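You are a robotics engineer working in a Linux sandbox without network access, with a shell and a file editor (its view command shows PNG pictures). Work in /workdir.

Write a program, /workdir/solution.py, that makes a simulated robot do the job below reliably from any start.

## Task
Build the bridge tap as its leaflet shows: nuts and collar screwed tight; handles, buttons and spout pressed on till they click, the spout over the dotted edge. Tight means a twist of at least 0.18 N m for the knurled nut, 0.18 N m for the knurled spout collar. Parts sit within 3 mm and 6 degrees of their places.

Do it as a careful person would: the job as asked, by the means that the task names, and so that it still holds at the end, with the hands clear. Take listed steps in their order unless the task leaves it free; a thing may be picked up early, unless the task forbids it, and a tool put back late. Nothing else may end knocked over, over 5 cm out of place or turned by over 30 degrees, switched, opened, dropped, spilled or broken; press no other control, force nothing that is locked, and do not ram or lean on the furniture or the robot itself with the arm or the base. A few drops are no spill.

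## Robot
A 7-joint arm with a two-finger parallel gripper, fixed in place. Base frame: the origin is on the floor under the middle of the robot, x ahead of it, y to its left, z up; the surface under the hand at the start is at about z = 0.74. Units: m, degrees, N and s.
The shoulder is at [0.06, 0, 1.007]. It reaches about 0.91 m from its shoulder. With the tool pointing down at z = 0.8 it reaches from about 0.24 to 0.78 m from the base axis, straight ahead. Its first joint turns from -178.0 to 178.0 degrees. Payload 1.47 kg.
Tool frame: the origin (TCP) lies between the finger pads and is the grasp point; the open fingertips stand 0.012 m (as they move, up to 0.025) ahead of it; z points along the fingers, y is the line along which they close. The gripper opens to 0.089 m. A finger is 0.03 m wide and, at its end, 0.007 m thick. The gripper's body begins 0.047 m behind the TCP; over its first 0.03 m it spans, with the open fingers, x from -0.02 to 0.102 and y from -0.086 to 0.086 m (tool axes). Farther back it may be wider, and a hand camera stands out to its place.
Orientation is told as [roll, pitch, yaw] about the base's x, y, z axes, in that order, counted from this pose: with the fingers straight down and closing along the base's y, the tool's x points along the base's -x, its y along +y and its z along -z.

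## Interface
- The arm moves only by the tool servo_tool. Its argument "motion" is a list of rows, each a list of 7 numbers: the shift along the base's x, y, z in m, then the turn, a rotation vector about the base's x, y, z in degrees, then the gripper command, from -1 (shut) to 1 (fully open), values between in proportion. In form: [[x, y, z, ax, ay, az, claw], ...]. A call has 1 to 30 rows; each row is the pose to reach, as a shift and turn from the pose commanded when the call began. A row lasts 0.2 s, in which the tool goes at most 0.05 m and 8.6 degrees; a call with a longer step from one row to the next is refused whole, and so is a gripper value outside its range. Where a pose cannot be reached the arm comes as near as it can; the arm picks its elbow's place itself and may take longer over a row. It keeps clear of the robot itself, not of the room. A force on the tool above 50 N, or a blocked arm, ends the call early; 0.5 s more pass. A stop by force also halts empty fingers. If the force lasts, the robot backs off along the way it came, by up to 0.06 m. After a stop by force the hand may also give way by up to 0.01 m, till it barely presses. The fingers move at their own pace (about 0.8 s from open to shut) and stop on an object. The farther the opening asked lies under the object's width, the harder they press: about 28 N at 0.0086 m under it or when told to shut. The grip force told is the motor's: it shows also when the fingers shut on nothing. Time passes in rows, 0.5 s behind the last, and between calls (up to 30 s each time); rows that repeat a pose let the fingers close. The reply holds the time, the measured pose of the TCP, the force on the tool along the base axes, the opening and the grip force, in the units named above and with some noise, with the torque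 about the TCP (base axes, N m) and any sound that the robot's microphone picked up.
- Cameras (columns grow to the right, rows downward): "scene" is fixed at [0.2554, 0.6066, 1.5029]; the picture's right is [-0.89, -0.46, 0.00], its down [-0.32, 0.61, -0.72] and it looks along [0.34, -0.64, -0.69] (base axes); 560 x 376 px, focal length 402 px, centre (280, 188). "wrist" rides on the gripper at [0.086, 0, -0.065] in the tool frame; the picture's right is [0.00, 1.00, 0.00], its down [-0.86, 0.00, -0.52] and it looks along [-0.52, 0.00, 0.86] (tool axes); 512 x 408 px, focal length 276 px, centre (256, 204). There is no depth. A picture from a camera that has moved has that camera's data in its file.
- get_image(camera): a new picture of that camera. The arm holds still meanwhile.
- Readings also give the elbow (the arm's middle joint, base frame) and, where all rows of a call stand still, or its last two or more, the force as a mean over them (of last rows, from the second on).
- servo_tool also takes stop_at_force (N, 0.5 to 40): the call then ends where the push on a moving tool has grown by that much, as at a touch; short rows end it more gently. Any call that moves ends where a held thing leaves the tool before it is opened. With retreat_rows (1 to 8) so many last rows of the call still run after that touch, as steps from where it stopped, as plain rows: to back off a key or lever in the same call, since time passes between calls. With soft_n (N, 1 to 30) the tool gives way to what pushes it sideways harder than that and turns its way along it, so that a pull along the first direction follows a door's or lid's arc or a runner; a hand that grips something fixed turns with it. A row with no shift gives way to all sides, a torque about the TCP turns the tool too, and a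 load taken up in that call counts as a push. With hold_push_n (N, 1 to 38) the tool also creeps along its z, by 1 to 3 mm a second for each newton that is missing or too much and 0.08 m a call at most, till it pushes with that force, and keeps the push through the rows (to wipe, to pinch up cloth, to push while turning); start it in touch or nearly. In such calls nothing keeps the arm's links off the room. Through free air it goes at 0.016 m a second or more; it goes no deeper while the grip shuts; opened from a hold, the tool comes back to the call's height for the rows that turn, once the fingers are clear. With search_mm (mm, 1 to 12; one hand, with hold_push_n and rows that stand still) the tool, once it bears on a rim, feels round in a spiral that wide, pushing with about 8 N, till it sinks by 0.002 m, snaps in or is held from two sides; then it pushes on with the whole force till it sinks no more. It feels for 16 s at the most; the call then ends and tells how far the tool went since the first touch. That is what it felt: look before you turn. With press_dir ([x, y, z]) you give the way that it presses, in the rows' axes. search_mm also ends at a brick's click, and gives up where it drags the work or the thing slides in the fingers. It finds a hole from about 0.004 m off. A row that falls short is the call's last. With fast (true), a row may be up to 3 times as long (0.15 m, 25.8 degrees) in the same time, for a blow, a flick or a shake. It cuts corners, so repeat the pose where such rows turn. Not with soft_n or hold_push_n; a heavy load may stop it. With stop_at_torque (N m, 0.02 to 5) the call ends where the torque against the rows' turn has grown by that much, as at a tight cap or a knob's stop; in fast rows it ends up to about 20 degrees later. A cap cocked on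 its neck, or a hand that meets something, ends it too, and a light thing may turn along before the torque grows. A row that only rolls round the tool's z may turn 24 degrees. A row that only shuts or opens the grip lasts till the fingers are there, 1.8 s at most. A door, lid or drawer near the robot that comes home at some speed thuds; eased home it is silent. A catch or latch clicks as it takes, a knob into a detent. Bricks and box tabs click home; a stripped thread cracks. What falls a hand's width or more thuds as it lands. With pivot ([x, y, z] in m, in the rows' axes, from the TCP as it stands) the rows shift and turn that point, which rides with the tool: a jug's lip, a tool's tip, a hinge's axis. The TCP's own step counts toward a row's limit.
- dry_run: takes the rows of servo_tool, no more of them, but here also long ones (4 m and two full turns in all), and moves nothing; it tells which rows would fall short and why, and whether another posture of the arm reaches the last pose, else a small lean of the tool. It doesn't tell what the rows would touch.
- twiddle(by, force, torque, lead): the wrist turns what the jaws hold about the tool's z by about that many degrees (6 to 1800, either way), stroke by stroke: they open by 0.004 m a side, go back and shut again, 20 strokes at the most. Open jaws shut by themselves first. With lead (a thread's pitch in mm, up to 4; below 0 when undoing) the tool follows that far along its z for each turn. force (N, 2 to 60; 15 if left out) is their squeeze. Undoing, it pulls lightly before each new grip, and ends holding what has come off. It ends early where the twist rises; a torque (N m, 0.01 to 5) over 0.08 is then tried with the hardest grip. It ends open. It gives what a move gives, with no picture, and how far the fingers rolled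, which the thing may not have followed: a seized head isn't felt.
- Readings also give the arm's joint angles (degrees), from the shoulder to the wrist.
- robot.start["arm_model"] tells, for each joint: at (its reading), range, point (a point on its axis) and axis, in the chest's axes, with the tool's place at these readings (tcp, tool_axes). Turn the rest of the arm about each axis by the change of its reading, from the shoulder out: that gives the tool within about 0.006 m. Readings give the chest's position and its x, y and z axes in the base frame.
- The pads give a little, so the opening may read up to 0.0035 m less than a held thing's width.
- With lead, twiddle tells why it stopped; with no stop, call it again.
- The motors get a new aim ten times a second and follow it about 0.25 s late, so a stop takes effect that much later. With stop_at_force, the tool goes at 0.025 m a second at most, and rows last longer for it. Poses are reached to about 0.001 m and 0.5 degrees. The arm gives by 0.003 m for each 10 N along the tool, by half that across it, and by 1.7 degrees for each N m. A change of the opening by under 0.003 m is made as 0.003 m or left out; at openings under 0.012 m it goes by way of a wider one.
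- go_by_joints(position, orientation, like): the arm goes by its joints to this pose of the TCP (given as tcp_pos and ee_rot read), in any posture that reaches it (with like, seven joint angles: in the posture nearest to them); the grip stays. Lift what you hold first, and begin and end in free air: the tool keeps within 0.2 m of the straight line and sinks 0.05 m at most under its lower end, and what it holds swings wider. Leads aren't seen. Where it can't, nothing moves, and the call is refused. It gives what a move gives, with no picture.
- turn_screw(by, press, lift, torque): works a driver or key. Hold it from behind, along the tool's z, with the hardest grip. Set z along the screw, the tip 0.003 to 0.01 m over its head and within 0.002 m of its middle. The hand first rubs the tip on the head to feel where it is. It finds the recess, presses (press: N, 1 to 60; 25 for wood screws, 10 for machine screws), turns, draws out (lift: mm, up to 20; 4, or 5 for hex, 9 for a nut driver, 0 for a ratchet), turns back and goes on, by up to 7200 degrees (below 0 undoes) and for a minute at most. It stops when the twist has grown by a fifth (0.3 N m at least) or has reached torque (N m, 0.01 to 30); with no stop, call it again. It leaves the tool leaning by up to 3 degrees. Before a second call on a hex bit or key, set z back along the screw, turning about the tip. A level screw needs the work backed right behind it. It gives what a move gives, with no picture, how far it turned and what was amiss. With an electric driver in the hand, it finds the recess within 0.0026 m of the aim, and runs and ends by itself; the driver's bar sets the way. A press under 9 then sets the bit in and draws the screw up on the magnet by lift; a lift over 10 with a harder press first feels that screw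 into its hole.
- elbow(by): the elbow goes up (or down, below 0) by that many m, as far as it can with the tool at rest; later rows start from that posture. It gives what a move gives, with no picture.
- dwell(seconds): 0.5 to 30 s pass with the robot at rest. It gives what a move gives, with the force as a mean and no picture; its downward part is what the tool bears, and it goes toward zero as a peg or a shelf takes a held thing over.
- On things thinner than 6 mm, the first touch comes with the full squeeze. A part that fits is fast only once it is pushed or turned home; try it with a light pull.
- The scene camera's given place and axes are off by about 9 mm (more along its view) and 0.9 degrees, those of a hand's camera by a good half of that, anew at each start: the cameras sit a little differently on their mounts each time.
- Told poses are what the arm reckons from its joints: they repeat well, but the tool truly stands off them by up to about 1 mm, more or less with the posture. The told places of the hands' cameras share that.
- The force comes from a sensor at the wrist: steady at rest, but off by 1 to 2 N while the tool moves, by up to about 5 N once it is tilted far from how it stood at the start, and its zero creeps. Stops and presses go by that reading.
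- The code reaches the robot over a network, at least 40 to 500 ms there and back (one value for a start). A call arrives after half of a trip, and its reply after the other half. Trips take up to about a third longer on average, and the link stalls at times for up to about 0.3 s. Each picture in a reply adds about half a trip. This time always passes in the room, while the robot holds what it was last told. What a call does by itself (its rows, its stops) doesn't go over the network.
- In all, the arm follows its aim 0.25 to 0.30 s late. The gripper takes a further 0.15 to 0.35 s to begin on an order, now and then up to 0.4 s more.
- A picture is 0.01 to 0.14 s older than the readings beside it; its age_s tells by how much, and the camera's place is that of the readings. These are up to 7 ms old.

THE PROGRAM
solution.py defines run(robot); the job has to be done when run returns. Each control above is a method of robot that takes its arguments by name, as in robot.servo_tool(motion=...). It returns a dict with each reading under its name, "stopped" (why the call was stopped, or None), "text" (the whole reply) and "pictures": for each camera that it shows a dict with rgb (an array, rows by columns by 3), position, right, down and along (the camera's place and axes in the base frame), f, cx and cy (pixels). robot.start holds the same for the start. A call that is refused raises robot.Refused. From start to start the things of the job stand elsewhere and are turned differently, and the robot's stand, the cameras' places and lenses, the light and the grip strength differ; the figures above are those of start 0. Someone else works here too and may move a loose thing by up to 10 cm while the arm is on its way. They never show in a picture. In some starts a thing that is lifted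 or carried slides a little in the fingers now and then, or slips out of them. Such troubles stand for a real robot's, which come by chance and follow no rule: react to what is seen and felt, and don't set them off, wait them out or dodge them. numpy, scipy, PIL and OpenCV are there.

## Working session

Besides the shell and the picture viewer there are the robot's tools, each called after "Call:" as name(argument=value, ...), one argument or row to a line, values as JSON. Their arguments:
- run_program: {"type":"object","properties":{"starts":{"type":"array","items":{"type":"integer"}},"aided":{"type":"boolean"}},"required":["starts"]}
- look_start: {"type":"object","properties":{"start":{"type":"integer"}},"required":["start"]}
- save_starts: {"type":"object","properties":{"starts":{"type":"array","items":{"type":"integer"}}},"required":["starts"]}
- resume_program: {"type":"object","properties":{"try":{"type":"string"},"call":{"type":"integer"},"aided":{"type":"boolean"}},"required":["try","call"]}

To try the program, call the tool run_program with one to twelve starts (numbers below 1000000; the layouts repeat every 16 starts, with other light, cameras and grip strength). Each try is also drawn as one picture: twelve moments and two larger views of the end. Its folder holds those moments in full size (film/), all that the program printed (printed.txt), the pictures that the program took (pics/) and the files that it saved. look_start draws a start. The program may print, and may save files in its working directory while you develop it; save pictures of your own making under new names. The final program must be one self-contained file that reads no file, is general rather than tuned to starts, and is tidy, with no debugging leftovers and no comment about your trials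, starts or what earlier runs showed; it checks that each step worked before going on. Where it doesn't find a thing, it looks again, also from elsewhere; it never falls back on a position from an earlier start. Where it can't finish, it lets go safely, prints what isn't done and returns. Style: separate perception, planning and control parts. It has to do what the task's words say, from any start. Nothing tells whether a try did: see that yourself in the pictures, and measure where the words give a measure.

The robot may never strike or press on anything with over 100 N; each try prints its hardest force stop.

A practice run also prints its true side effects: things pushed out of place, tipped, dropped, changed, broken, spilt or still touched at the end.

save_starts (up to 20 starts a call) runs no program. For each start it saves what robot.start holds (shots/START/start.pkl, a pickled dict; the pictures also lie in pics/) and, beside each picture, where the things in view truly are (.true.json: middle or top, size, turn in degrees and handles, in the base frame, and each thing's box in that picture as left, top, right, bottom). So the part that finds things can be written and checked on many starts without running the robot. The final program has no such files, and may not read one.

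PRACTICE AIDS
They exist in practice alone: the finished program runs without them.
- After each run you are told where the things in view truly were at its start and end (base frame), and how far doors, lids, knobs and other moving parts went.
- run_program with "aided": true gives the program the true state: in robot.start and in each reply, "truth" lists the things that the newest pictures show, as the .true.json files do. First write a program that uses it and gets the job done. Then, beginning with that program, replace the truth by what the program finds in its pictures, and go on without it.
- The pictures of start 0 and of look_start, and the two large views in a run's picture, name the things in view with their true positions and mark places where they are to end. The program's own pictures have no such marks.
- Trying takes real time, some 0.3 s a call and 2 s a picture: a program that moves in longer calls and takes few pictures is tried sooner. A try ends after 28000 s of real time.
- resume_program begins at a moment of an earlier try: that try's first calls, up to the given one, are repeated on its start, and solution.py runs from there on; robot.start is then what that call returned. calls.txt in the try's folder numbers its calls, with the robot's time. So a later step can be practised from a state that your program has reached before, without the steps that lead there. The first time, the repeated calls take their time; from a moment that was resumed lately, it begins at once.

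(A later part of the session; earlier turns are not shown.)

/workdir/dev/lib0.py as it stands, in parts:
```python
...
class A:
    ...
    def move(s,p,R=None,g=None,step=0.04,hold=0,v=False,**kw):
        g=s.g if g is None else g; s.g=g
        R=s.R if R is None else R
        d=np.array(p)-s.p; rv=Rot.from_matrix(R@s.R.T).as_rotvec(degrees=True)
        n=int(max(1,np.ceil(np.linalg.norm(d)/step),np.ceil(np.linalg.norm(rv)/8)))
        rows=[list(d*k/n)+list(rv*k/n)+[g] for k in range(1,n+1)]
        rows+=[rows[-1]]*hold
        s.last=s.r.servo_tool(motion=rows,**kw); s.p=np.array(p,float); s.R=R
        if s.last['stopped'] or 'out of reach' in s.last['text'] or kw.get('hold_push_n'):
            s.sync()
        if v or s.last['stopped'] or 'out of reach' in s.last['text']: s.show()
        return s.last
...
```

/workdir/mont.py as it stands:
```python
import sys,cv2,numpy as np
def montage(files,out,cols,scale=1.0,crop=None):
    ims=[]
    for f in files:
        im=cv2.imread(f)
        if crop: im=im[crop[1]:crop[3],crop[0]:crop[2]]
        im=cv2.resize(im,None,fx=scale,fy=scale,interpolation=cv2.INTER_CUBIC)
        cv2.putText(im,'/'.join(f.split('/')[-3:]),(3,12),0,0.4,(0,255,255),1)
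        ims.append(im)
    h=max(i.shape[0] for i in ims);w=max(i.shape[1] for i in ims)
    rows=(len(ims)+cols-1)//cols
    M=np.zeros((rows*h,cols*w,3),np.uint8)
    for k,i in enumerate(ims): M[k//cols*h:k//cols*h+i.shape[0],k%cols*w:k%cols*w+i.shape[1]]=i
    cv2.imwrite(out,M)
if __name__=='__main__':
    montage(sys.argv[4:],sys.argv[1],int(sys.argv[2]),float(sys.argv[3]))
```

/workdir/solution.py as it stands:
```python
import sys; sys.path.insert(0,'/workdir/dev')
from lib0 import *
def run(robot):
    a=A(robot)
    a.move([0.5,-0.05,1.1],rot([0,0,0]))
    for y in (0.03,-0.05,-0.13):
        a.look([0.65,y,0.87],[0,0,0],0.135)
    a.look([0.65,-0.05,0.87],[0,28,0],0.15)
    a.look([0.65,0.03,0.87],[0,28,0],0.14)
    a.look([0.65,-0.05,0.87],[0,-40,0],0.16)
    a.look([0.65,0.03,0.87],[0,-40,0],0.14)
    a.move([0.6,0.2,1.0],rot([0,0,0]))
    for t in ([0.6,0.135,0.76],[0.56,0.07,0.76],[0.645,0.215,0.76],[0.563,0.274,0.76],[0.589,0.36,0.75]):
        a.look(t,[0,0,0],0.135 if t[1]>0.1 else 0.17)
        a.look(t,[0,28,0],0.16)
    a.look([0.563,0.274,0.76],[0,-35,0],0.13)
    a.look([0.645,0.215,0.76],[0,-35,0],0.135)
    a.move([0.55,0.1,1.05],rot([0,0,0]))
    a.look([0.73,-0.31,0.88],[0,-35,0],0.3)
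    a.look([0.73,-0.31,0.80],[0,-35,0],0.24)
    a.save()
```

View /workdir/v/a.png

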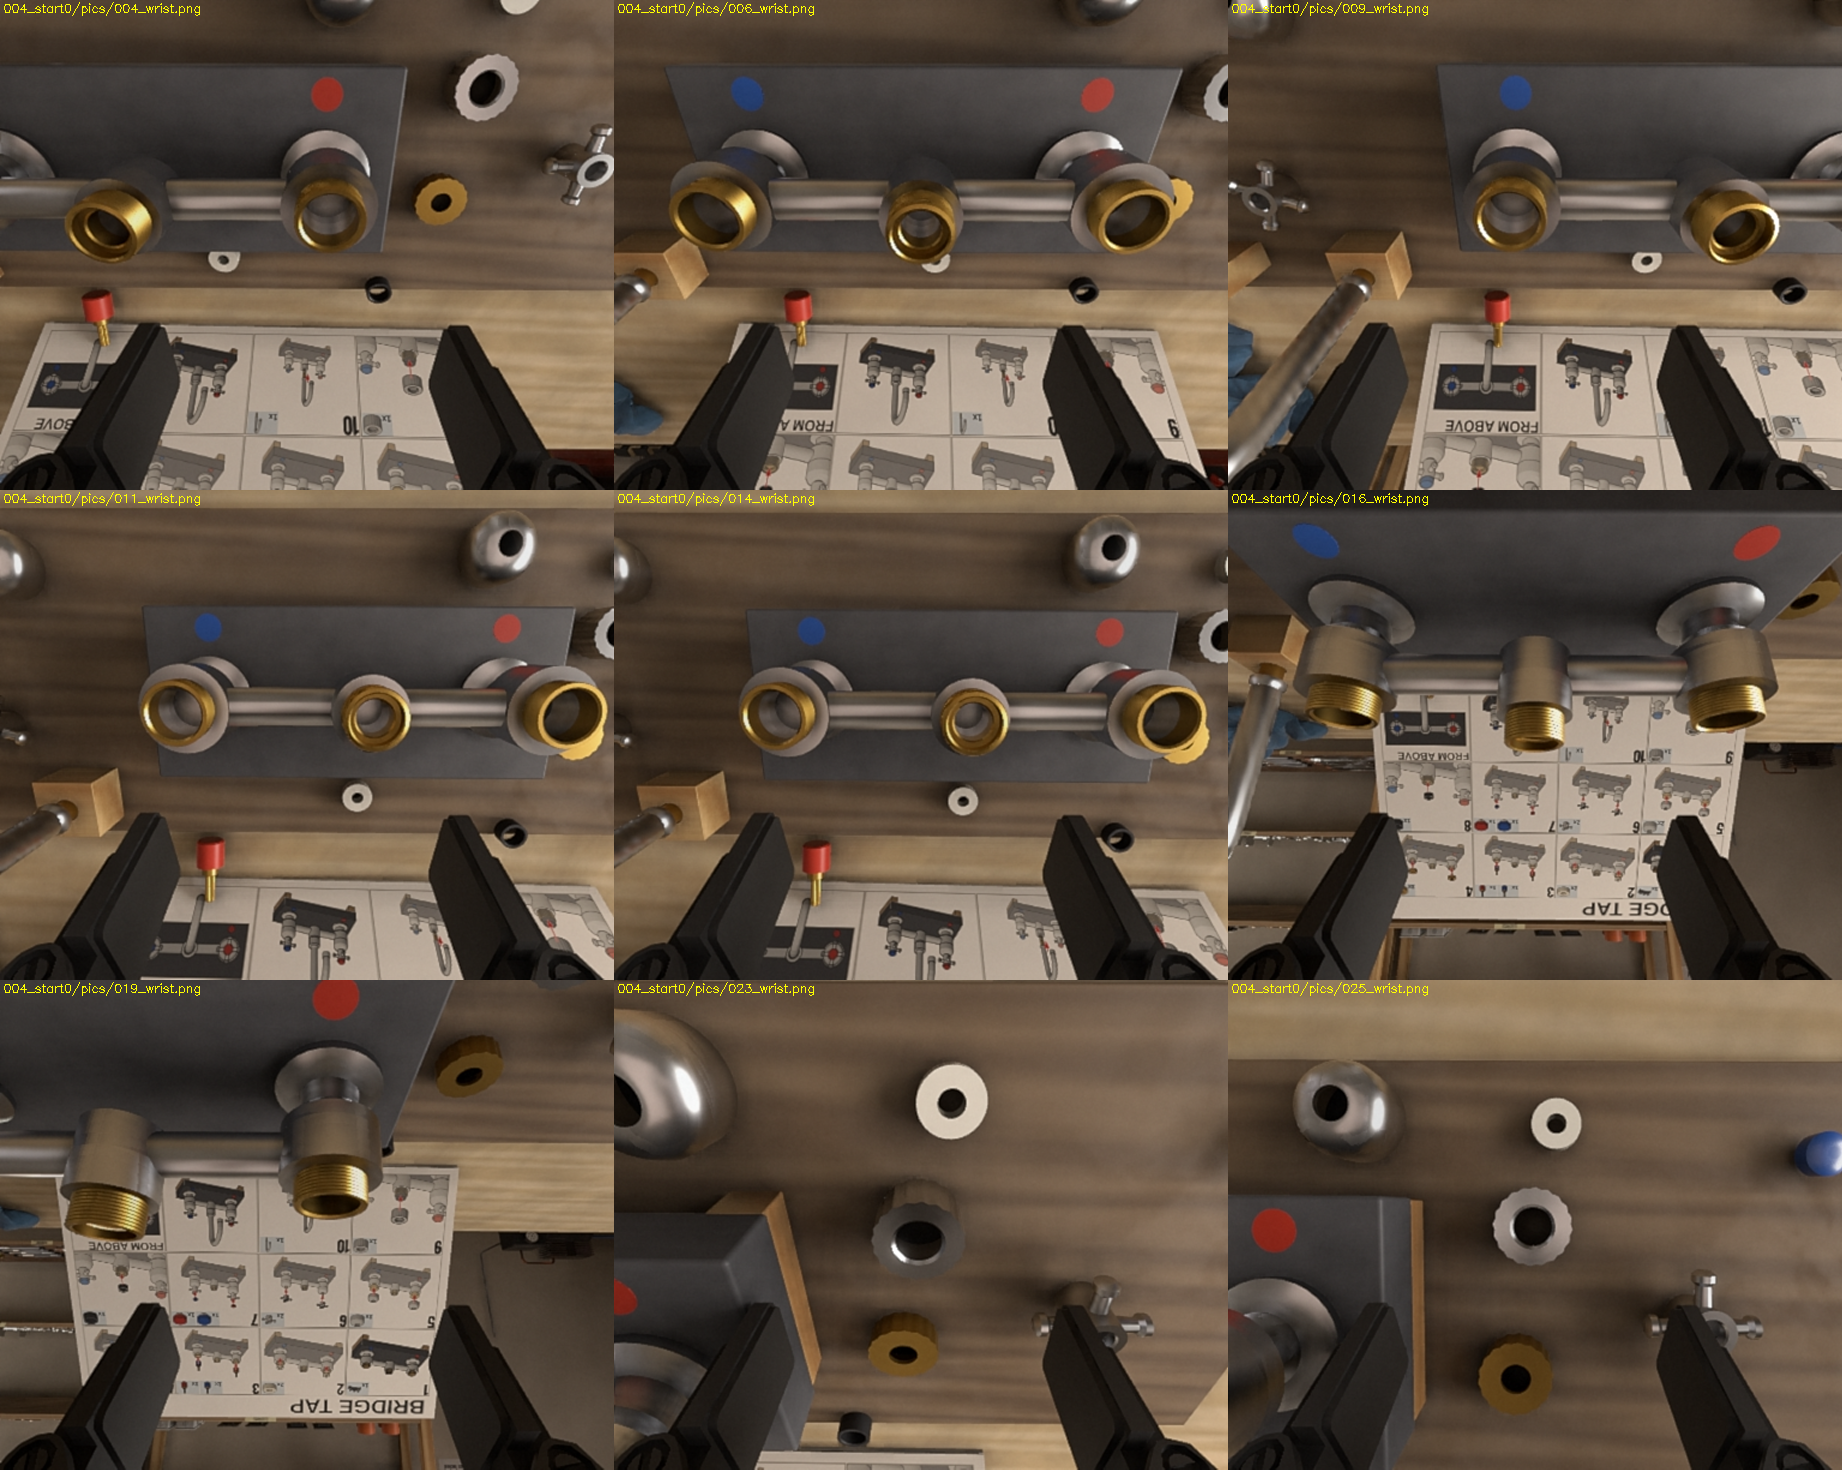

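View /workdir/v/b.png

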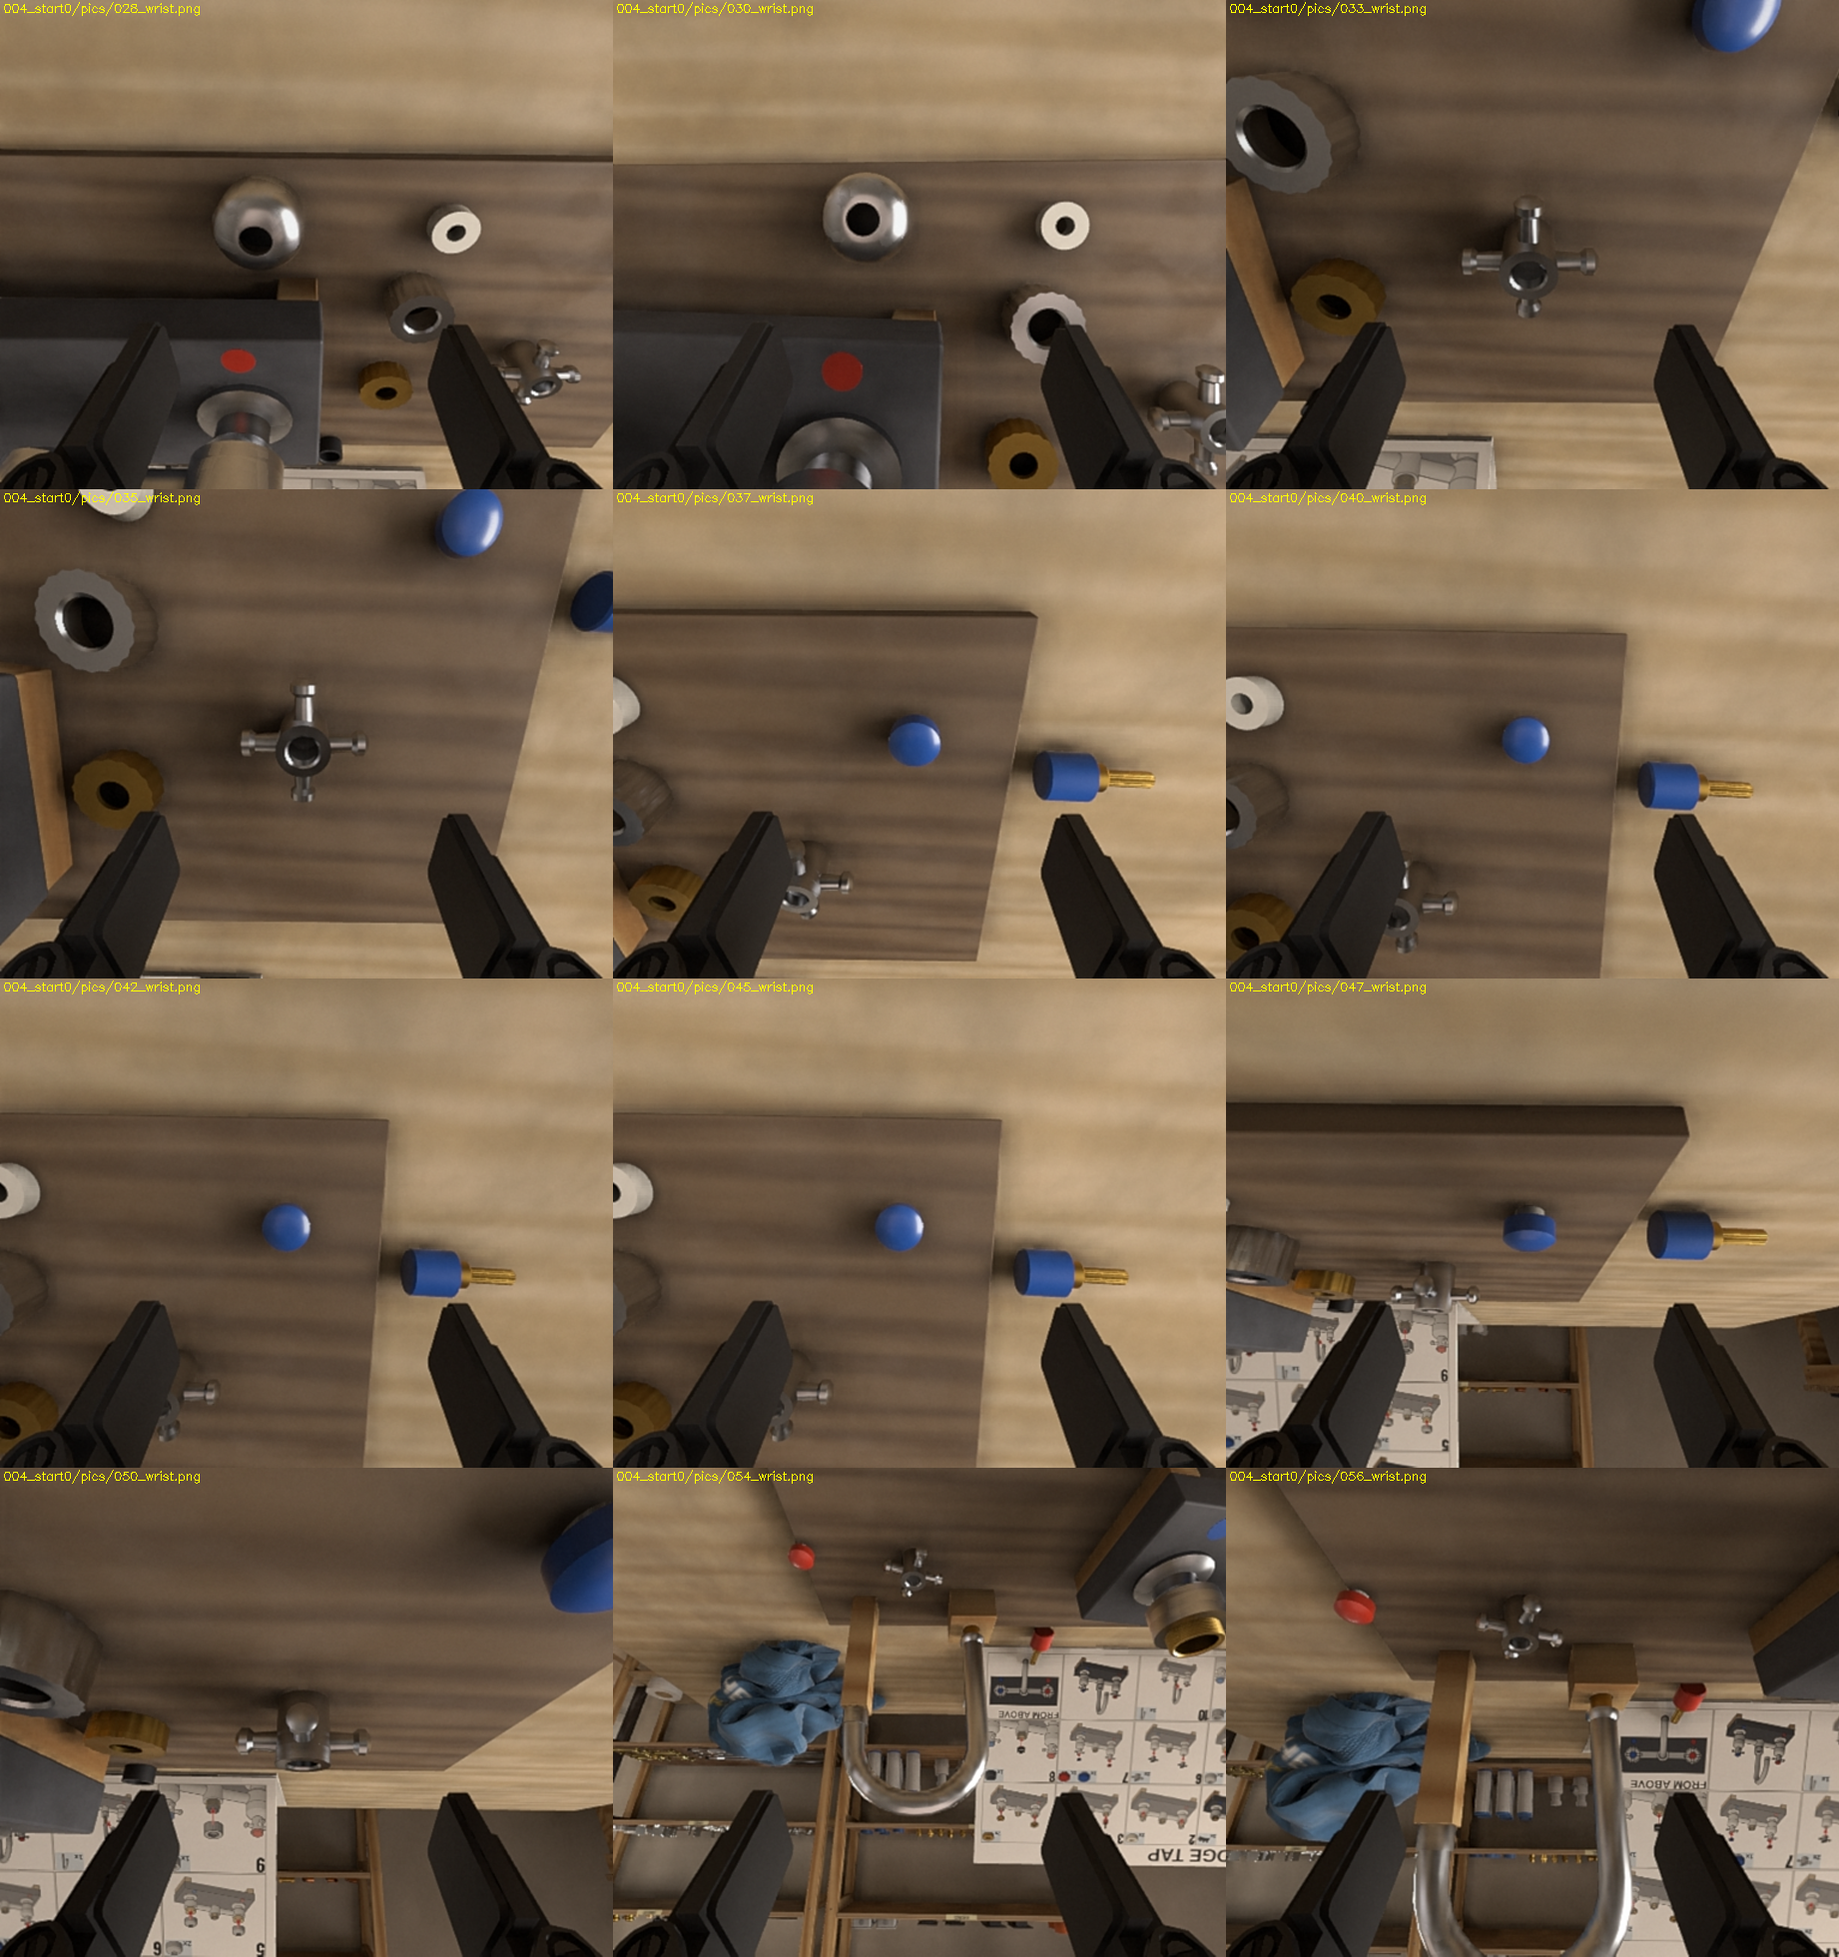

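```bash
cd /workdir
python3 - <<'E'
import pickle,numpy as np,sys
sys.path.insert(0,'/workdir/dev')
from lib0 import *
np.set_printoptions(precision=4,suppress=True,linewidth=150)
for i in (0,1,4,7,10,16):
    d=pickle.load(open(f'/workdir/shots/{i}/start.pkl','rb'));m=d['arm_model'];c=d['pictures']['wrist']
    R=np.array(m['tool_axes']).T; ch=np.array(d['chest position'])
    Rc=np.array([c['right'],c['down'],c['along']]).T
    print(R.T@(c['position']-np.array(d['tcp_pos'])), (R.T@Rc).T.ravel(), np.array(m['tcp'])+ch-d['tcp_pos'])
    # zero pose
    T=np.eye(4);out=[]
    for w,p,a in zip(m['axis'],m['point'],m['at']):
        w=np.array(w);w/=np.linalg.norm(w);p=np.array(p)
        out.append((T[:3,:3]@w,T[:3,:3]@p+T[:3,3]))
        E=np.eye(4);E[:3,:3]=Rot.from_rotvec(-w*np.radians(a)).as_matrix();E[:3,3]=p-E[:3,:3]@p;T=T@E
    if i==0:
        for o in out: print('   ',*o)
        print(T[:3,:3]@np.array(m['tcp'])+T[:3,3],T[:3,:3]@R)
S=pickle.load(open('/workdir/runs/004_start0/shots.pkl','rb'))
print(S[0].keys(), S[0]['truth'].keys() if isinstance(S[0]['truth'],dict) else S[0]['truth'][:2])
print([t for s in S for t in s['truth'] if t['name'] in('tap kit board','tap leaflet','tap body')][:4])
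print(set(t['name'] for s in S for t in s['truth']))
E
```

```text
[ 0.087  -0.0001 -0.0648] [-0.001   1.     -0.0014 -0.8564 -0.0016 -0.5162 -0.5162  0.0006  0.8564] [-0.0001  0.      0.    ]
    [0. 0. 1.] [0.06 0.   0.  ]
    [0. 1. 0.] [0.06 0.   0.  ]
    [-0. -0.  1.] [ 0.06  -0.     0.293]
    [0.0001 1.     0.    ] [ 0.1125 -0.      0.293 ]
    [-0.0002 -0.      1.    ] [0.0348 0.     0.6354]
    [0.0001 1.     0.    ] [0.0348 0.     0.6354]
    [-0.0001 -0.      1.    ] [-0.0412  0.      0.7324]
[-0.0412  0.      0.8823] [[-1.     -0.0002 -0.0001]
 [ 0.0002 -1.     -0.    ]
 [-0.0001 -0.      1.    ]]
[ 0.0862  0.0001 -0.0643] [-0.001   1.     -0.0002 -0.8561 -0.0009 -0.5167 -0.5167 -0.0004  0.8561] [-0.0002  0.0002  0.0002]
[ 0.0863 -0.     -0.0647] [-0.001   1.      0.0004 -0.8559 -0.0006 -0.5171 -0.5171 -0.0008  0.8559] [0.     0.     0.0001]
[ 0.086  -0.0005 -0.0646] [ 0.0008  1.      0.0002 -0.8564  0.0009 -0.5163 -0.5163  0.0002  0.8564] [0.     0.     0.0001]
[ 0.0864  0.0002 -0.0647] [-0.0005  1.     -0.0009 -0.8554 -0.0009 -0.518  -0.518   0.0005  0.8554] [ 0.      0.     -0.0001]
[ 0.0867  0.     -0.0646] [-0.0004  1.     -0.0001 -0.8558 -0.0004 -0.5174 -0.5174 -0.0001  0.8558] [ 0.0001 -0.     -0.0001]
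dict_keys(['stopped', 'text', 'taken', 'truth', 'pictures']) [{'name': 'valve seat', 'centre': [0.549, 0.146, 0.757], 'size': [0.024, 0.024, 0.01], 'yaw': -179.0, 'tilt': 0, 'foot_top_z': [0.752, 0.762]}, {'name': 'red tap cartridge', 'centre': [0.799, -0.166, 0.758], 'size': [0.024, 0.024, 0.054], 'yaw': 110.0, 'tilt': 75, 'foot_top_z': [0.735, 0.78]}]
[{'name': 'tap body', 'centre': [0.64, -0.05, 0.814], 'size': [0.26, 0.11, 0.124], 'yaw': -90.0, 'tilt': 0, 'foot_top_z': [0.752, 0.876]}, {'name': 'tap body', 'centre': [0.64, -0.05, 0.814], 'size': [0.26, 0.11, 0.124], 'yaw': -90.0, 'tilt': 0, 'foot_top_z': [0.752, 0.876]}, {'name': 'tap body', 'centre': [0.64, -0.05, 0.814], 'size': [0.26, 0.11, 0.124], 'yaw': -90.0, 'tilt': 0, 'foot_top_z': [0.752, 0.876]}, {'name': 'tap body', 'centre': [0.64, -0.05, 0.814], 'size': [0.26, 0.11, 0.124], 'yaw': -90.0, 'tilt': 0, 'foot_top_z': [0.752, 0.876]}]
{'tap body', 'swan neck spout', 'blue tap cartridge', 'spout bush', 'cross handle', 'tap kit board', 'knurled nut', 'red index button', 'blue index button', 'red tap cartridge', 'valve shroud', 'valve seat', 'knurled spout collar'}
```

```bash
cd /workdir; cat > dev/lib1.py <<'E'
import numpy as np, os, sys, pickle, time
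from scipy.spatial.transform import Rotation as Rot
np.set_printoptions(precision=4,suppress=True,linewidth=170)
R0=np.diag([-1.,1,-1])
def rot(rpy): return Rot.from_euler('xyz',rpy,degrees=True).as_matrix()@R0
def rpy(R): return Rot.from_matrix(R@R0).as_euler('xyz',degrees=True)
CAM=np.array([0.0863,0,-0.0646]); ALONG=np.array([-0.517,0,0.856])
def skew(w): return np.array([[0,-w[2],w[1]],[w[2],0,-w[0]],[-w[1],w[0],0]])
class Kin:
    def __init__(s,st):
        m=st['arm_model']; ch=np.array(st['chest position'])
        s.at=np.radians(m['at']); s.lim=np.radians(m['range']); s.w=np.array(m['axis']); s.w/=np.linalg.norm(s.w,axis=1)[:,None]
        s.q=np.array(m['point'])+ch; s.p0=np.array(m['tcp'])+ch; s.R0=Rot.from_matrix(np.array(m['tool_axes']).T).as_matrix()
        s.K=[skew(w) for w in s.w]
    def fk(s,q):
        q=np.atleast_2d(q); n=len(q); R=np.tile(np.eye(3),(n,1,1)); t=np.zeros((n,3)); W=[];Q=[]
        for i in range(7):
            W.append(R@s.w[i]); Q.append(R@s.q[i]+t)
            a=(q[:,i]-s.at[i])[:,None,None]; E=np.eye(3)+np.sin(a)*s.K[i]+(1-np.cos(a))*(s.K[i]@s.K[i])
            R=R@E; t=Q[-1]-R@s.q[i]
        return R@s.p0+t,R@s.R0,np.stack(W,1),np.stack(Q,1)
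    def ik(s,p,R,seed=None):
        p=np.atleast_2d(p); R=R.reshape(-1,3,3); n=len(p)
        if seed is None:
            q=np.tile(np.radians([0,35,0,80,0,65,0.]),(n,1)); q[:,0]=np.arctan2(p[:,1],p[:,0]-.06)
            _,Rq,_,_=s.fk(q); M=Rq.transpose(0,2,1)@R; q[:,6]=np.arctan2(M[:,1,0]-M[:,0,1],M[:,0,0]+M[:,1,1])
        else: q=np.tile(seed,(n,1)).astype(float)
        for it in range(40):
            pp,Rq,W,Q=s.fk(q); e=np.c_[p-pp,0.3*Rot.from_matrix(R@Rq.transpose(0,2,1)).as_rotvec()]
            J=np.concatenate([np.cross(W,pp[:,None]-Q),0.3*W],2).transpose(0,2,1); J[:,:,2]=0
            dq=(J.transpose(0,2,1)@np.linalg.solve(J@J.transpose(0,2,1)+2e-4*np.eye(6),e[...,None]))[...,0]
            q+=dq*np.minimum(1,0.4/(np.abs(dq).max(1,keepdims=True)+1e-9)); q[:,3]=np.maximum(q[:,3],np.radians(28))
        q[:,6]=(q[:,6]+np.pi)%(2*np.pi)-np.pi
        ok=(np.linalg.norm(e,axis=1)<1e-3)&((q>s.lim[:,0]+.1)&(q<s.lim[:,1]-.1)).all(1)
        return q,ok
class A:
    def __init__(s,r):
        s.r=r; s.last=r.start; s.sync(); s.g=1; s.shots=[]
        if 'arm_model' in r.start: s.k=Kin(r.start)
        else: s.k=Kin(pickle.load(open('/workdir/shots/0/start.pkl','rb')))
        s.truth=r.start.get('truth'); s.g=float(np.clip(r.start['gripper_width']/0.0889*2-1,-1,1))
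        if r.start['grasp_force']>5: s.g=-1
    def rows(s,poses,g=None,v=False,**kw):
        g=s.g if g is None else g; s.g=g
        for i in range(0,len(poses),30):
            ch=poses[i:i+30]
            rows=[list(p-s.p)+list(Rot.from_matrix(R@s.R.T).as_rotvec(degrees=True))+[float(g)] for p,R in ch]
            s.last=s.r.servo_tool(motion=rows,**kw); s.p,s.R=np.array(ch[-1][0],float),ch[-1][1]
            bad=s.last['stopped'] or 'out of reach' in s.last['text']
            if bad or kw.get('hold_push_n') or kw.get('soft_n'): s.sync()
            if v or bad: s.show()
            if bad: break
        return s.last
    def move(s,p=None,R=None,g=None,step=0.04,hold=0,v=False,turn=8,**kw):
        R=s.R if R is None else R; p=s.p if p is None else np.array(p,float)
        d=p-s.p; rv=Rot.from_matrix(R@s.R.T).as_rotvec()
        n=int(max(1,np.ceil(np.linalg.norm(d)/step),np.ceil(np.degrees(np.linalg.norm(rv))/turn)))
        P=[(s.p+d*k/n,Rot.from_rotvec(rv*k/n).as_matrix()@s.R) for k in range(1,n+1)]
        return s.rows(P+[P[-1]]*hold,g,v,**kw)
    def by(s,d,**kw): return s.move(s.p+np.array(d),**kw)
    @property
    def q(s): return np.radians(s.last['joint angles'])
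    def go(s,p,R,**kw):
        p=np.array(p,float); q1,ok=s.k.ik(p,R)
        if not ok[0]: print('no ik',p,rpy(R)); return False
        q0=s.k.ik(s.p,s.R)[0][0]; q0[6]+=2*np.pi*np.round((s.q[6]-q0[6])/2/np.pi); q1=q1[0]
        for n in range(1,200):
            t=np.arange(n+1)[:,None]/n; pp,RR,_,_=s.k.fk(q0+(q1-q0)*t); pp=s.p+(p-s.p)*t
            if np.linalg.norm(p-s.p)/n<0.04 and np.degrees(Rot.from_matrix(RR[1:]@RR[:-1].transpose(0,2,1)).magnitude().max())<7.5: break
        RR[-1]=R; s.rows(list(zip(pp[1:],RR[1:]))+[(p,R)],**kw)
        s.dq=np.degrees(s.q-q1); return True
    def joints(s,p,R):
        q,ok=s.k.ik(np.array(p,float),R)
        s.last=s.r.go_by_joints(position=list(map(float,p)),orientation=list(map(float,rpy(R))),like=list(map(float,np.degrees(q[0])))); s.p=np.array(p,float); s.R=R; s.dq=np.degrees(s.q-q[0])
    def sync(s): s.p=np.array(s.last['tcp_pos']); s.R=rot(s.last['ee_rot'])
    def show(s,tag=''):
        print(tag,' | '.join(l for l in s.last['text'].split('\n') if not l.startswith(('chest','elbow','joint'))).replace('gripper_width','w').replace('wrist_torque','tq').replace('grasp_force','gf').replace('time_s','t').replace('tcp_pos','p').replace('ee_rot','r'))
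    def grip(s,w,v=False): return s.move(g=float(np.clip(w/0.0889*2-1,-1,1)),v=v)
    def pic(s,cam='wrist',tag=''):
        r=s.r.get_image(camera=cam); s.truth=r.get('truth')
        s.shots.append(dict(r['pictures'][cam],cam=cam,tag=tag,truth=r.get('truth'),last={k:v for k,v in s.last.items() if k not in('text','truth','pictures')},p=s.p.copy(),R=s.R.copy())); return s.shots[-1]
    def look(s,t,r,d,tag='',along=ALONG):
        R=rot(r)
        if s.go(np.array(t)-R@along*d-R@CAM,R): return s.pic(tag=tag)
    def save(s): pickle.dump(s.shots,open('shots.pkl','wb'))
    def tr(s,name,near=None,pic=True):
        if pic: s.pic('scene')
        L=[t for t in s.truth if name in t['name']]
        if near is not None: L=sorted(L,key=lambda t:np.linalg.norm(np.array(t['centre'][:2])-near[:2]))[:1]
        for t in L: print('   TRUE',t['name'],t['centre'],'yaw',t['yaw'],'tilt',t['tilt'],t['foot_top_z'])
        return L
E
cat > solution.py <<'E'
import sys; sys.path.insert(0,'/workdir/dev')
from lib1 import *
def run(robot):
    a=A(robot)
    a.by([0,0,0.08]); a.joints([0.5,-0.05,1.15],rot([0,0,90])); print(a.dq); a.show()
    c=[0.655,-0.05,0.84]
    for yaw in (-150,-90,-30,30,90,150,180):
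        a.look(c,[0,0,yaw],0.27,'body'); print(yaw,a.dq)
    for yaw,p in ((180,25),(90,25),(90,-20),(-90,-20),(-90,25),(-30,25),(30,-25)):
        a.look(c,[0,p,yaw],0.28,'body'); print(yaw,p,a.dq)
    a.go([0.6,-0.05,1.05],rot([0,0,90]))
    for y in (-0.13,-0.05,0.03):
        for yaw in (-90,180,90):
            a.go([0.655,y,0.92],rot([0,0,yaw])); a.pic(tag='sock'); print(yaw,a.dq)
    a.go([0.6,0.2,1.0],rot([0,0,90]))
    for x,y,z in ((0.60,0.135,0.86),(0.645,0.215,0.84),(0.563,0.274,0.81),(0.589,0.36,0.80)):
        for yaw in (-90,-30,150,90) if y>0.2 else (-90,-30):
            a.go([x,y,z],rot([0,0,yaw])); a.pic(tag='part'); print(yaw,a.dq)
    a.by([0,0,0.25])
    a.save()
E
```

```text
(no output)
```

Call:
run_program(
  starts=[0],
  aided=true,
)

```text
start 0: the program ran to its end; ended at 194 s after 79 calls; force stops 0; side effects: none; picture: runs/006_start0/film.png
truly, at the start (base frame, m): valve seat middle [0.549, 0.146, 0.757], turned -179.0 degrees; red tap cartridge middle [0.799, -0.166, 0.758], turned 110.0 degrees; valve shroud middle [0.545, 0.048, 0.765], turned 19.0 degrees; valve seat middle [0.727, -0.039, 0.757], turned -33.0 degrees; blue tap cartridge middle [0.589, 0.36, 0.752], turned 178.0 degrees; valve shroud middle [0.554, -0.292, 0.765], turned 172.0 degrees; spout bush middle [0.76, 0.092, 0.758], turned -122.0 degrees; knurled nut middle [0.674, 0.127, 0.758], turned 166.0 degrees; cross handle middle [0.645, 0.215, 0.766], turned -90.0 degrees; red index button middle [0.66, -0.416, 0.76], turned 18.0 degrees; knurled nut middle [0.535, -0.375, 0.758], turned -111.0 degrees; cross handle middle [0.669, -0.318, 0.766], turned 162.0 degrees; blue index button middle [0.563, 0.274, 0.76], turned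 -131.0 degrees; knurled spout collar middle [0.598, 0.135, 0.762], turned -175.0 degrees; swan neck spout middle [0.728, -0.315, 0.863], turned 0.0 degrees
truly, at the end (base frame, m): valve seat middle [0.549, 0.146, 0.757], turned -179.0 degrees; red tap cartridge middle [0.799, -0.166, 0.758], turned 110.0 degrees; valve shroud middle [0.545, 0.048, 0.765], turned 19.0 degrees; valve seat middle [0.727, -0.039, 0.757], turned -33.0 degrees; blue tap cartridge middle [0.589, 0.36, 0.752], turned 178.0 degrees; valve shroud middle [0.554, -0.292, 0.765], turned 172.0 degrees; spout bush middle [0.76, 0.092, 0.758], turned -122.0 degrees; knurled nut middle [0.674, 0.127, 0.758], turned 166.0 degrees; cross handle middle [0.645, 0.215, 0.766], turned -90.0 degrees; red index button middle [0.66, -0.416, 0.76], turned 18.0 degrees; knurled nut middle [0.535, -0.375, 0.758], turned -111.0 degrees; cross handle middle [0.669, -0.318, 0.766], turned 162.0 degrees; blue index button middle [0.563, 0.274, 0.76], turned -131.0 degrees; knurled spout collar middle [0.598, 0.135, 0.762], turned -175.0 degrees; swan neck spout middle [0.728, -0.315, 0.863], turned 0.0 degrees
64   1.1239  20.2     -0.0813  -8.5024   0.4515   5.184 ]
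-30 [-23.9661   1.534   27.7      0.0899  -7.4017   0.1702   4.934 ]
30 [ 6.345   0.2457 -7.4    -0.2681  2.0982  0.1165 -1.4548]
90 [-2.0549  0.3205  2.8    -0.5456 -1.2026  0.4191  0.5456]
150 [-6.2832  0.6733 11.4    -0.3832 -7.0034  0.504   3.2173]
180 [ -8.2889   1.0809  15.9     -0.6614 -10.2035   0.8747   4.4116]
180 25 [-18.695    0.1178  18.9     -0.2121  -1.3807   0.2224   1.2305]
90 25 [-8.0863  0.5273 11.2    -0.5058 -4.823   1.6911  2.6534]
90 -20 [-9.8323  0.4286 16.3     0.9072 -9.4072 -2.0128  4.6902]
-90 -20 [-27.2842   6.1122  40.9     -1.95   -20.5106   7.8317  10.2839]
-90 25 [-32.5333   9.5872  53.8      0.8716 -30.5287  -3.2501  16.6196]
no ik [ 0.6732 -0.0605  1.0234] [ -0.  25. -30.]
-30 25 [-32.5333   9.5872  53.8      0.8716 -30.5287  -3.2501  16.6196]
30 -25 [-29.8097  -0.6554  28.9     -0.2886   4.0403   1.4139  -2.8443]
-90 [-41.7754  16.7498  62.2     -2.5224 -40.9025  10.3667  22.8252]
180 [-34.0741   9.259   47.6     -1.7366 -28.9025   5.4717  16.6265]
90 [-24.1782   3.7619  32.1     -0.5412 -18.1025   1.8733  10.8224]
-90 [-44.6963  17.4499  63.7     -2.3617 -40.3023  10.2059  23.5042]
180 [-37.1955   9.659   49.8     -1.3756 -28.9023   5.3106  17.205 ]
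90 [-25.5997   3.5607  32.6     -0.1782 -17.2023   1.5115  10.3008]
-90 [-45.1858  18.1257  64.4     -2.581  -40.9023  10.6494  23.6147]
180 [-37.1856   9.6349  49.6     -1.495  -28.6023   5.2542  17.1149]
90 [-26.69     4.1354  34.1     -0.3957 -18.0023   1.7544  11.2105]
-90 [-52.4348  20.5068  65.3     -2.929  -43.8017  12.4163  27.6654]
-30 [-56.4378  28.7046  73.9     -3.8257 -53.0018  18.4152  32.5624]
-90 [-38.9785  16.7181  57.9     -3.2082 -46.7029  12.7842  25.0224]
-30 [-42.581   22.315   66.3     -3.7029 -54.9029  17.1821  28.3199]
150 [-28.981    7.1278  39.7     -1.2244 -30.3029   5.0906  17.3199]
90 [-21.5835   3.5247  28.8     -0.5191 -21.3029   2.2885  12.1174]
-90 [-48.0769  19.7848  60.7     -3.1245 -49.6022  14.4338  29.9237]
-30 [-51.8794  26.5815  68.4     -3.9191 -57.6022  19.9317  33.4212]
150 [-34.7803   7.8922  41.      -1.5366 -30.5022   5.4385  19.2204]
90 [-26.7828   4.1889  30.9     -0.7312 -22.3022   2.7364  14.3179]
-90 [-36.2353  16.2832  56.5     -3.2318 -50.9034  13.7426  25.3659]
-30 [-38.7373  20.3787  62.8     -3.8238 -57.1034  17.2393  27.6638]
150 [-26.8387   7.3915  38.6     -1.7462 -33.8034   6.1488  18.0625]
90 [-19.9408   3.787   27.8     -0.9383 -23.9034   2.9454  13.0604]
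```

```bash
cd /workdir; cat > dev/ba.py <<'E'
import sys; sys.path.insert(0,'/workdir/dev')
from lib1 import *
import cv2
from scipy.optimize import least_squares
def camR(s): return Rot.from_matrix(np.array([s['right'],s['down'],s['along']]).T).as_matrix()
def pose(s,x): R=camR(s); return np.array(s['position'])+R@x[:3],R@Rot.from_rotvec(x[3:6]).as_matrix()
def calib(S,k1=False):
    sift=cv2.SIFT_create(contrastThreshold=0.02); F=[]
    for s in S:
        g=cv2.cvtColor(s['rgb'],cv2.COLOR_RGB2GRAY); m=np.full(g.shape,255,np.uint8); m[262:]=0
        k,d=sift.detectAndCompute(g,m); F.append((np.array([p.pt for p in k])+0.25,d))
    M=[]
    for i in range(len(S)):
        for j in range(i):
            mm=[(a.queryIdx,a.trainIdx) for a,b in cv2.BFMatcher().knnMatch(F[i][1],F[j][1],k=2) if a.distance<0.65*b.distance]
            M+=[(i,j,*F[i][0][a],*F[j][0][b]) for a,b in mm]
    M=np.array(M); I,J=M[:,0].astype(int),M[:,1].astype(int)
    def res(x):
        P=[pose(s,x) for s in S]; C=np.array([p[0] for p in P]); R=np.array([p[1] for p in P]); f=S[0]['f']*(1+(x[6] if k1 else 0))
        def ray(idx,uv):
            n=(uv-[256,204])/f
            if k1: n=n*(1+x[7]*(n**2).sum(1,keepdims=True))
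            d=np.einsum('nij,nj->ni',R[idx],np.c_[n,np.ones(len(n))]); return d/np.linalg.norm(d,axis=1)[:,None]
        a,b=ray(I,M[:,2:4]),ray(J,M[:,4:6]); t=C[J]-C[I]
        return 276*np.einsum('ni,ni->n',np.cross(a,b),t)/np.sqrt((np.cross(a,t)**2).sum(1)+(np.cross(b,t)**2).sum(1))
    x=np.zeros(8 if k1 else 6)
    for sc in (3,1,0.4): x=least_squares(res,x,loss='cauchy',f_scale=sc,x_scale=0.01).x
    r=res(x); print(len(M),'med',np.median(abs(r)),'inl',(abs(r)<1).mean(),x[:3]*1000,np.degrees(x[3:6]),x[6:])
    return x
if __name__=='__main__':
    S=pickle.load(open(sys.argv[1],'rb'))
    o=np.array([np.r_[rot(s['last']['ee_rot']).T@(np.array(s['position'])-s['last']['tcp_pos']),Rot.from_matrix(rot(s['last']['ee_rot']).T@camR(s)).as_euler('zyx',degrees=True)] for s in S])
    print(o.mean(0),o.std(0))
    o=np.array([np.r_[(np.array(s['last']['tcp_pos'])-s['p'])*1000,Rot.from_matrix(rot(s['last']['ee_rot'])@s['R'].T).as_rotvec(degrees=True)] for s in S]); print('track',o.mean(0),o.std(0))
    x=calib(S); calib(S,True); np.save('/workdir/v/x.npy',x)
E
python3 dev/ba.py runs/006_start0/shots.pkl; ls -la --time-style=full-iso runs/006_start0 | head
```

```text
[  0.0863   0.      -0.0646  90.0515 -31.1517   0.0306] [0.0003 0.0003 0.0002 0.0806 0.0891 0.0994]
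track [ 0.1301 -0.0726 -0.0364  0.0523  0.0371 -0.018 ] [0.2353 0.3207 0.3564 0.0874 0.1259 0.1109]
6946 med 0.43376231602090737 inl 0.5853728764756695 [ 1.3059 -3.0472 -2.835 ] [ 0.1341 -0.2671 -0.3598] []
6946 med 4.909971488712792e-05 inl 1.0 [-8.6682e+06 -8.1669e+07 -1.7348e+08] [-25.3292   1.0538  -7.2323] [500602.8055   -313.1916]
total 23764
drwxr-xr-x 4 agent agent     4096 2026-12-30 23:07:53.052656320 +0000 .
drwxr-xr-x 6 agent agent     4096 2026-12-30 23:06:17.140651735 +0000 ..
-rw-r--r-- 1 agent agent     1650 1970-01-01 00:00:00.000000000 +0000 calls.txt
drwxr-xr-x 2 agent agent     4096 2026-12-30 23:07:53.044656320 +0000 film
-rw-r--r-- 1 agent agent  1616700 1970-01-01 00:00:00.000000000 +0000 film.png
drwxr-xr-x 2 agent agent     4096 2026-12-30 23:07:47.056570538 +0000 pics
-rw-r--r-- 1 agent agent     2767 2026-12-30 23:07:47.060656034 +0000 printed.txt
-rw-r--r-- 1 agent agent 22685491 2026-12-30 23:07:48.168656087 +0000 shots.pkl
-rw-r--r-- 1 agent agent      946 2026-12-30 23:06:17.145097759 +0000 solution.py
```

```bash
cd /workdir; cat > dev/rect.py <<'E'
import sys; sys.path.insert(0,'/workdir/dev')
from ba import *
def rect(s,x,o,u,v,w,h,res):
    C,R=pose(s,x); o,u,v=map(np.array,(o,u,v))
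    a,b=np.meshgrid(np.arange(-w,w,res),np.arange(h,-h,-res)); P=(o+a[...,None]*u+b[...,None]*v-C)@R
    im=cv2.remap(s['rgb'],(P[...,0]/P[...,2]*s['f']+255.5).astype('f4'),(P[...,1]/P[...,2]*s['f']+203.5).astype('f4'),cv2.INTER_CUBIC)
    im=(255*(im/255.)**0.75).astype('u1')
    for t in np.arange(-0.2,0.2,0.005):
        c=int(round((t+w)/res)); r=int(round((h-t)/res)); L=10 if round(t*1000)%10==0 else 5
        cv2.line(im,(c,0),(c,L),(255,255,0)); cv2.line(im,(0,r),(L,r),(255,255,0))
        if round(t*1000)%10==0:
            cv2.putText(im,'%d'%round(t*1000),(c-8,22),0,0.35,(255,255,0)); cv2.putText(im,'%d'%round(t*1000),(12,r+4),0,0.35,(255,255,0))
    return im[...,::-1]
E
python3 - <<'E'
import sys; sys.path.insert(0,'/workdir/dev')
from rect import *
S=pickle.load(open('/workdir/runs/006_start0/shots.pkl','rb')); x=np.load('/workdir/v/x.npy')
S4=[s['pictures']['wrist'] for s in pickle.load(open('/workdir/runs/004_start0/shots.pkl','rb'))]
a=rect(S4[5],x,[0.655,-0.05,0.84],[0,-1,0],[0,0,1],0.12,0.05,0.00016)
b=rect(S4[1],x,[0.655,-0.05,0.876],[0,-1,0],[1,0,0],0.12,0.03,0.00016)
c=rect(S4[1],x,[0.64,-0.05,0.80],[0,-1,0],[1,0,0],0.15,0.065,0.0002)
cv2.imwrite('/workdir/v/a.png',np.vstack([a,b,c]))
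E
```

```text
(no output)
```

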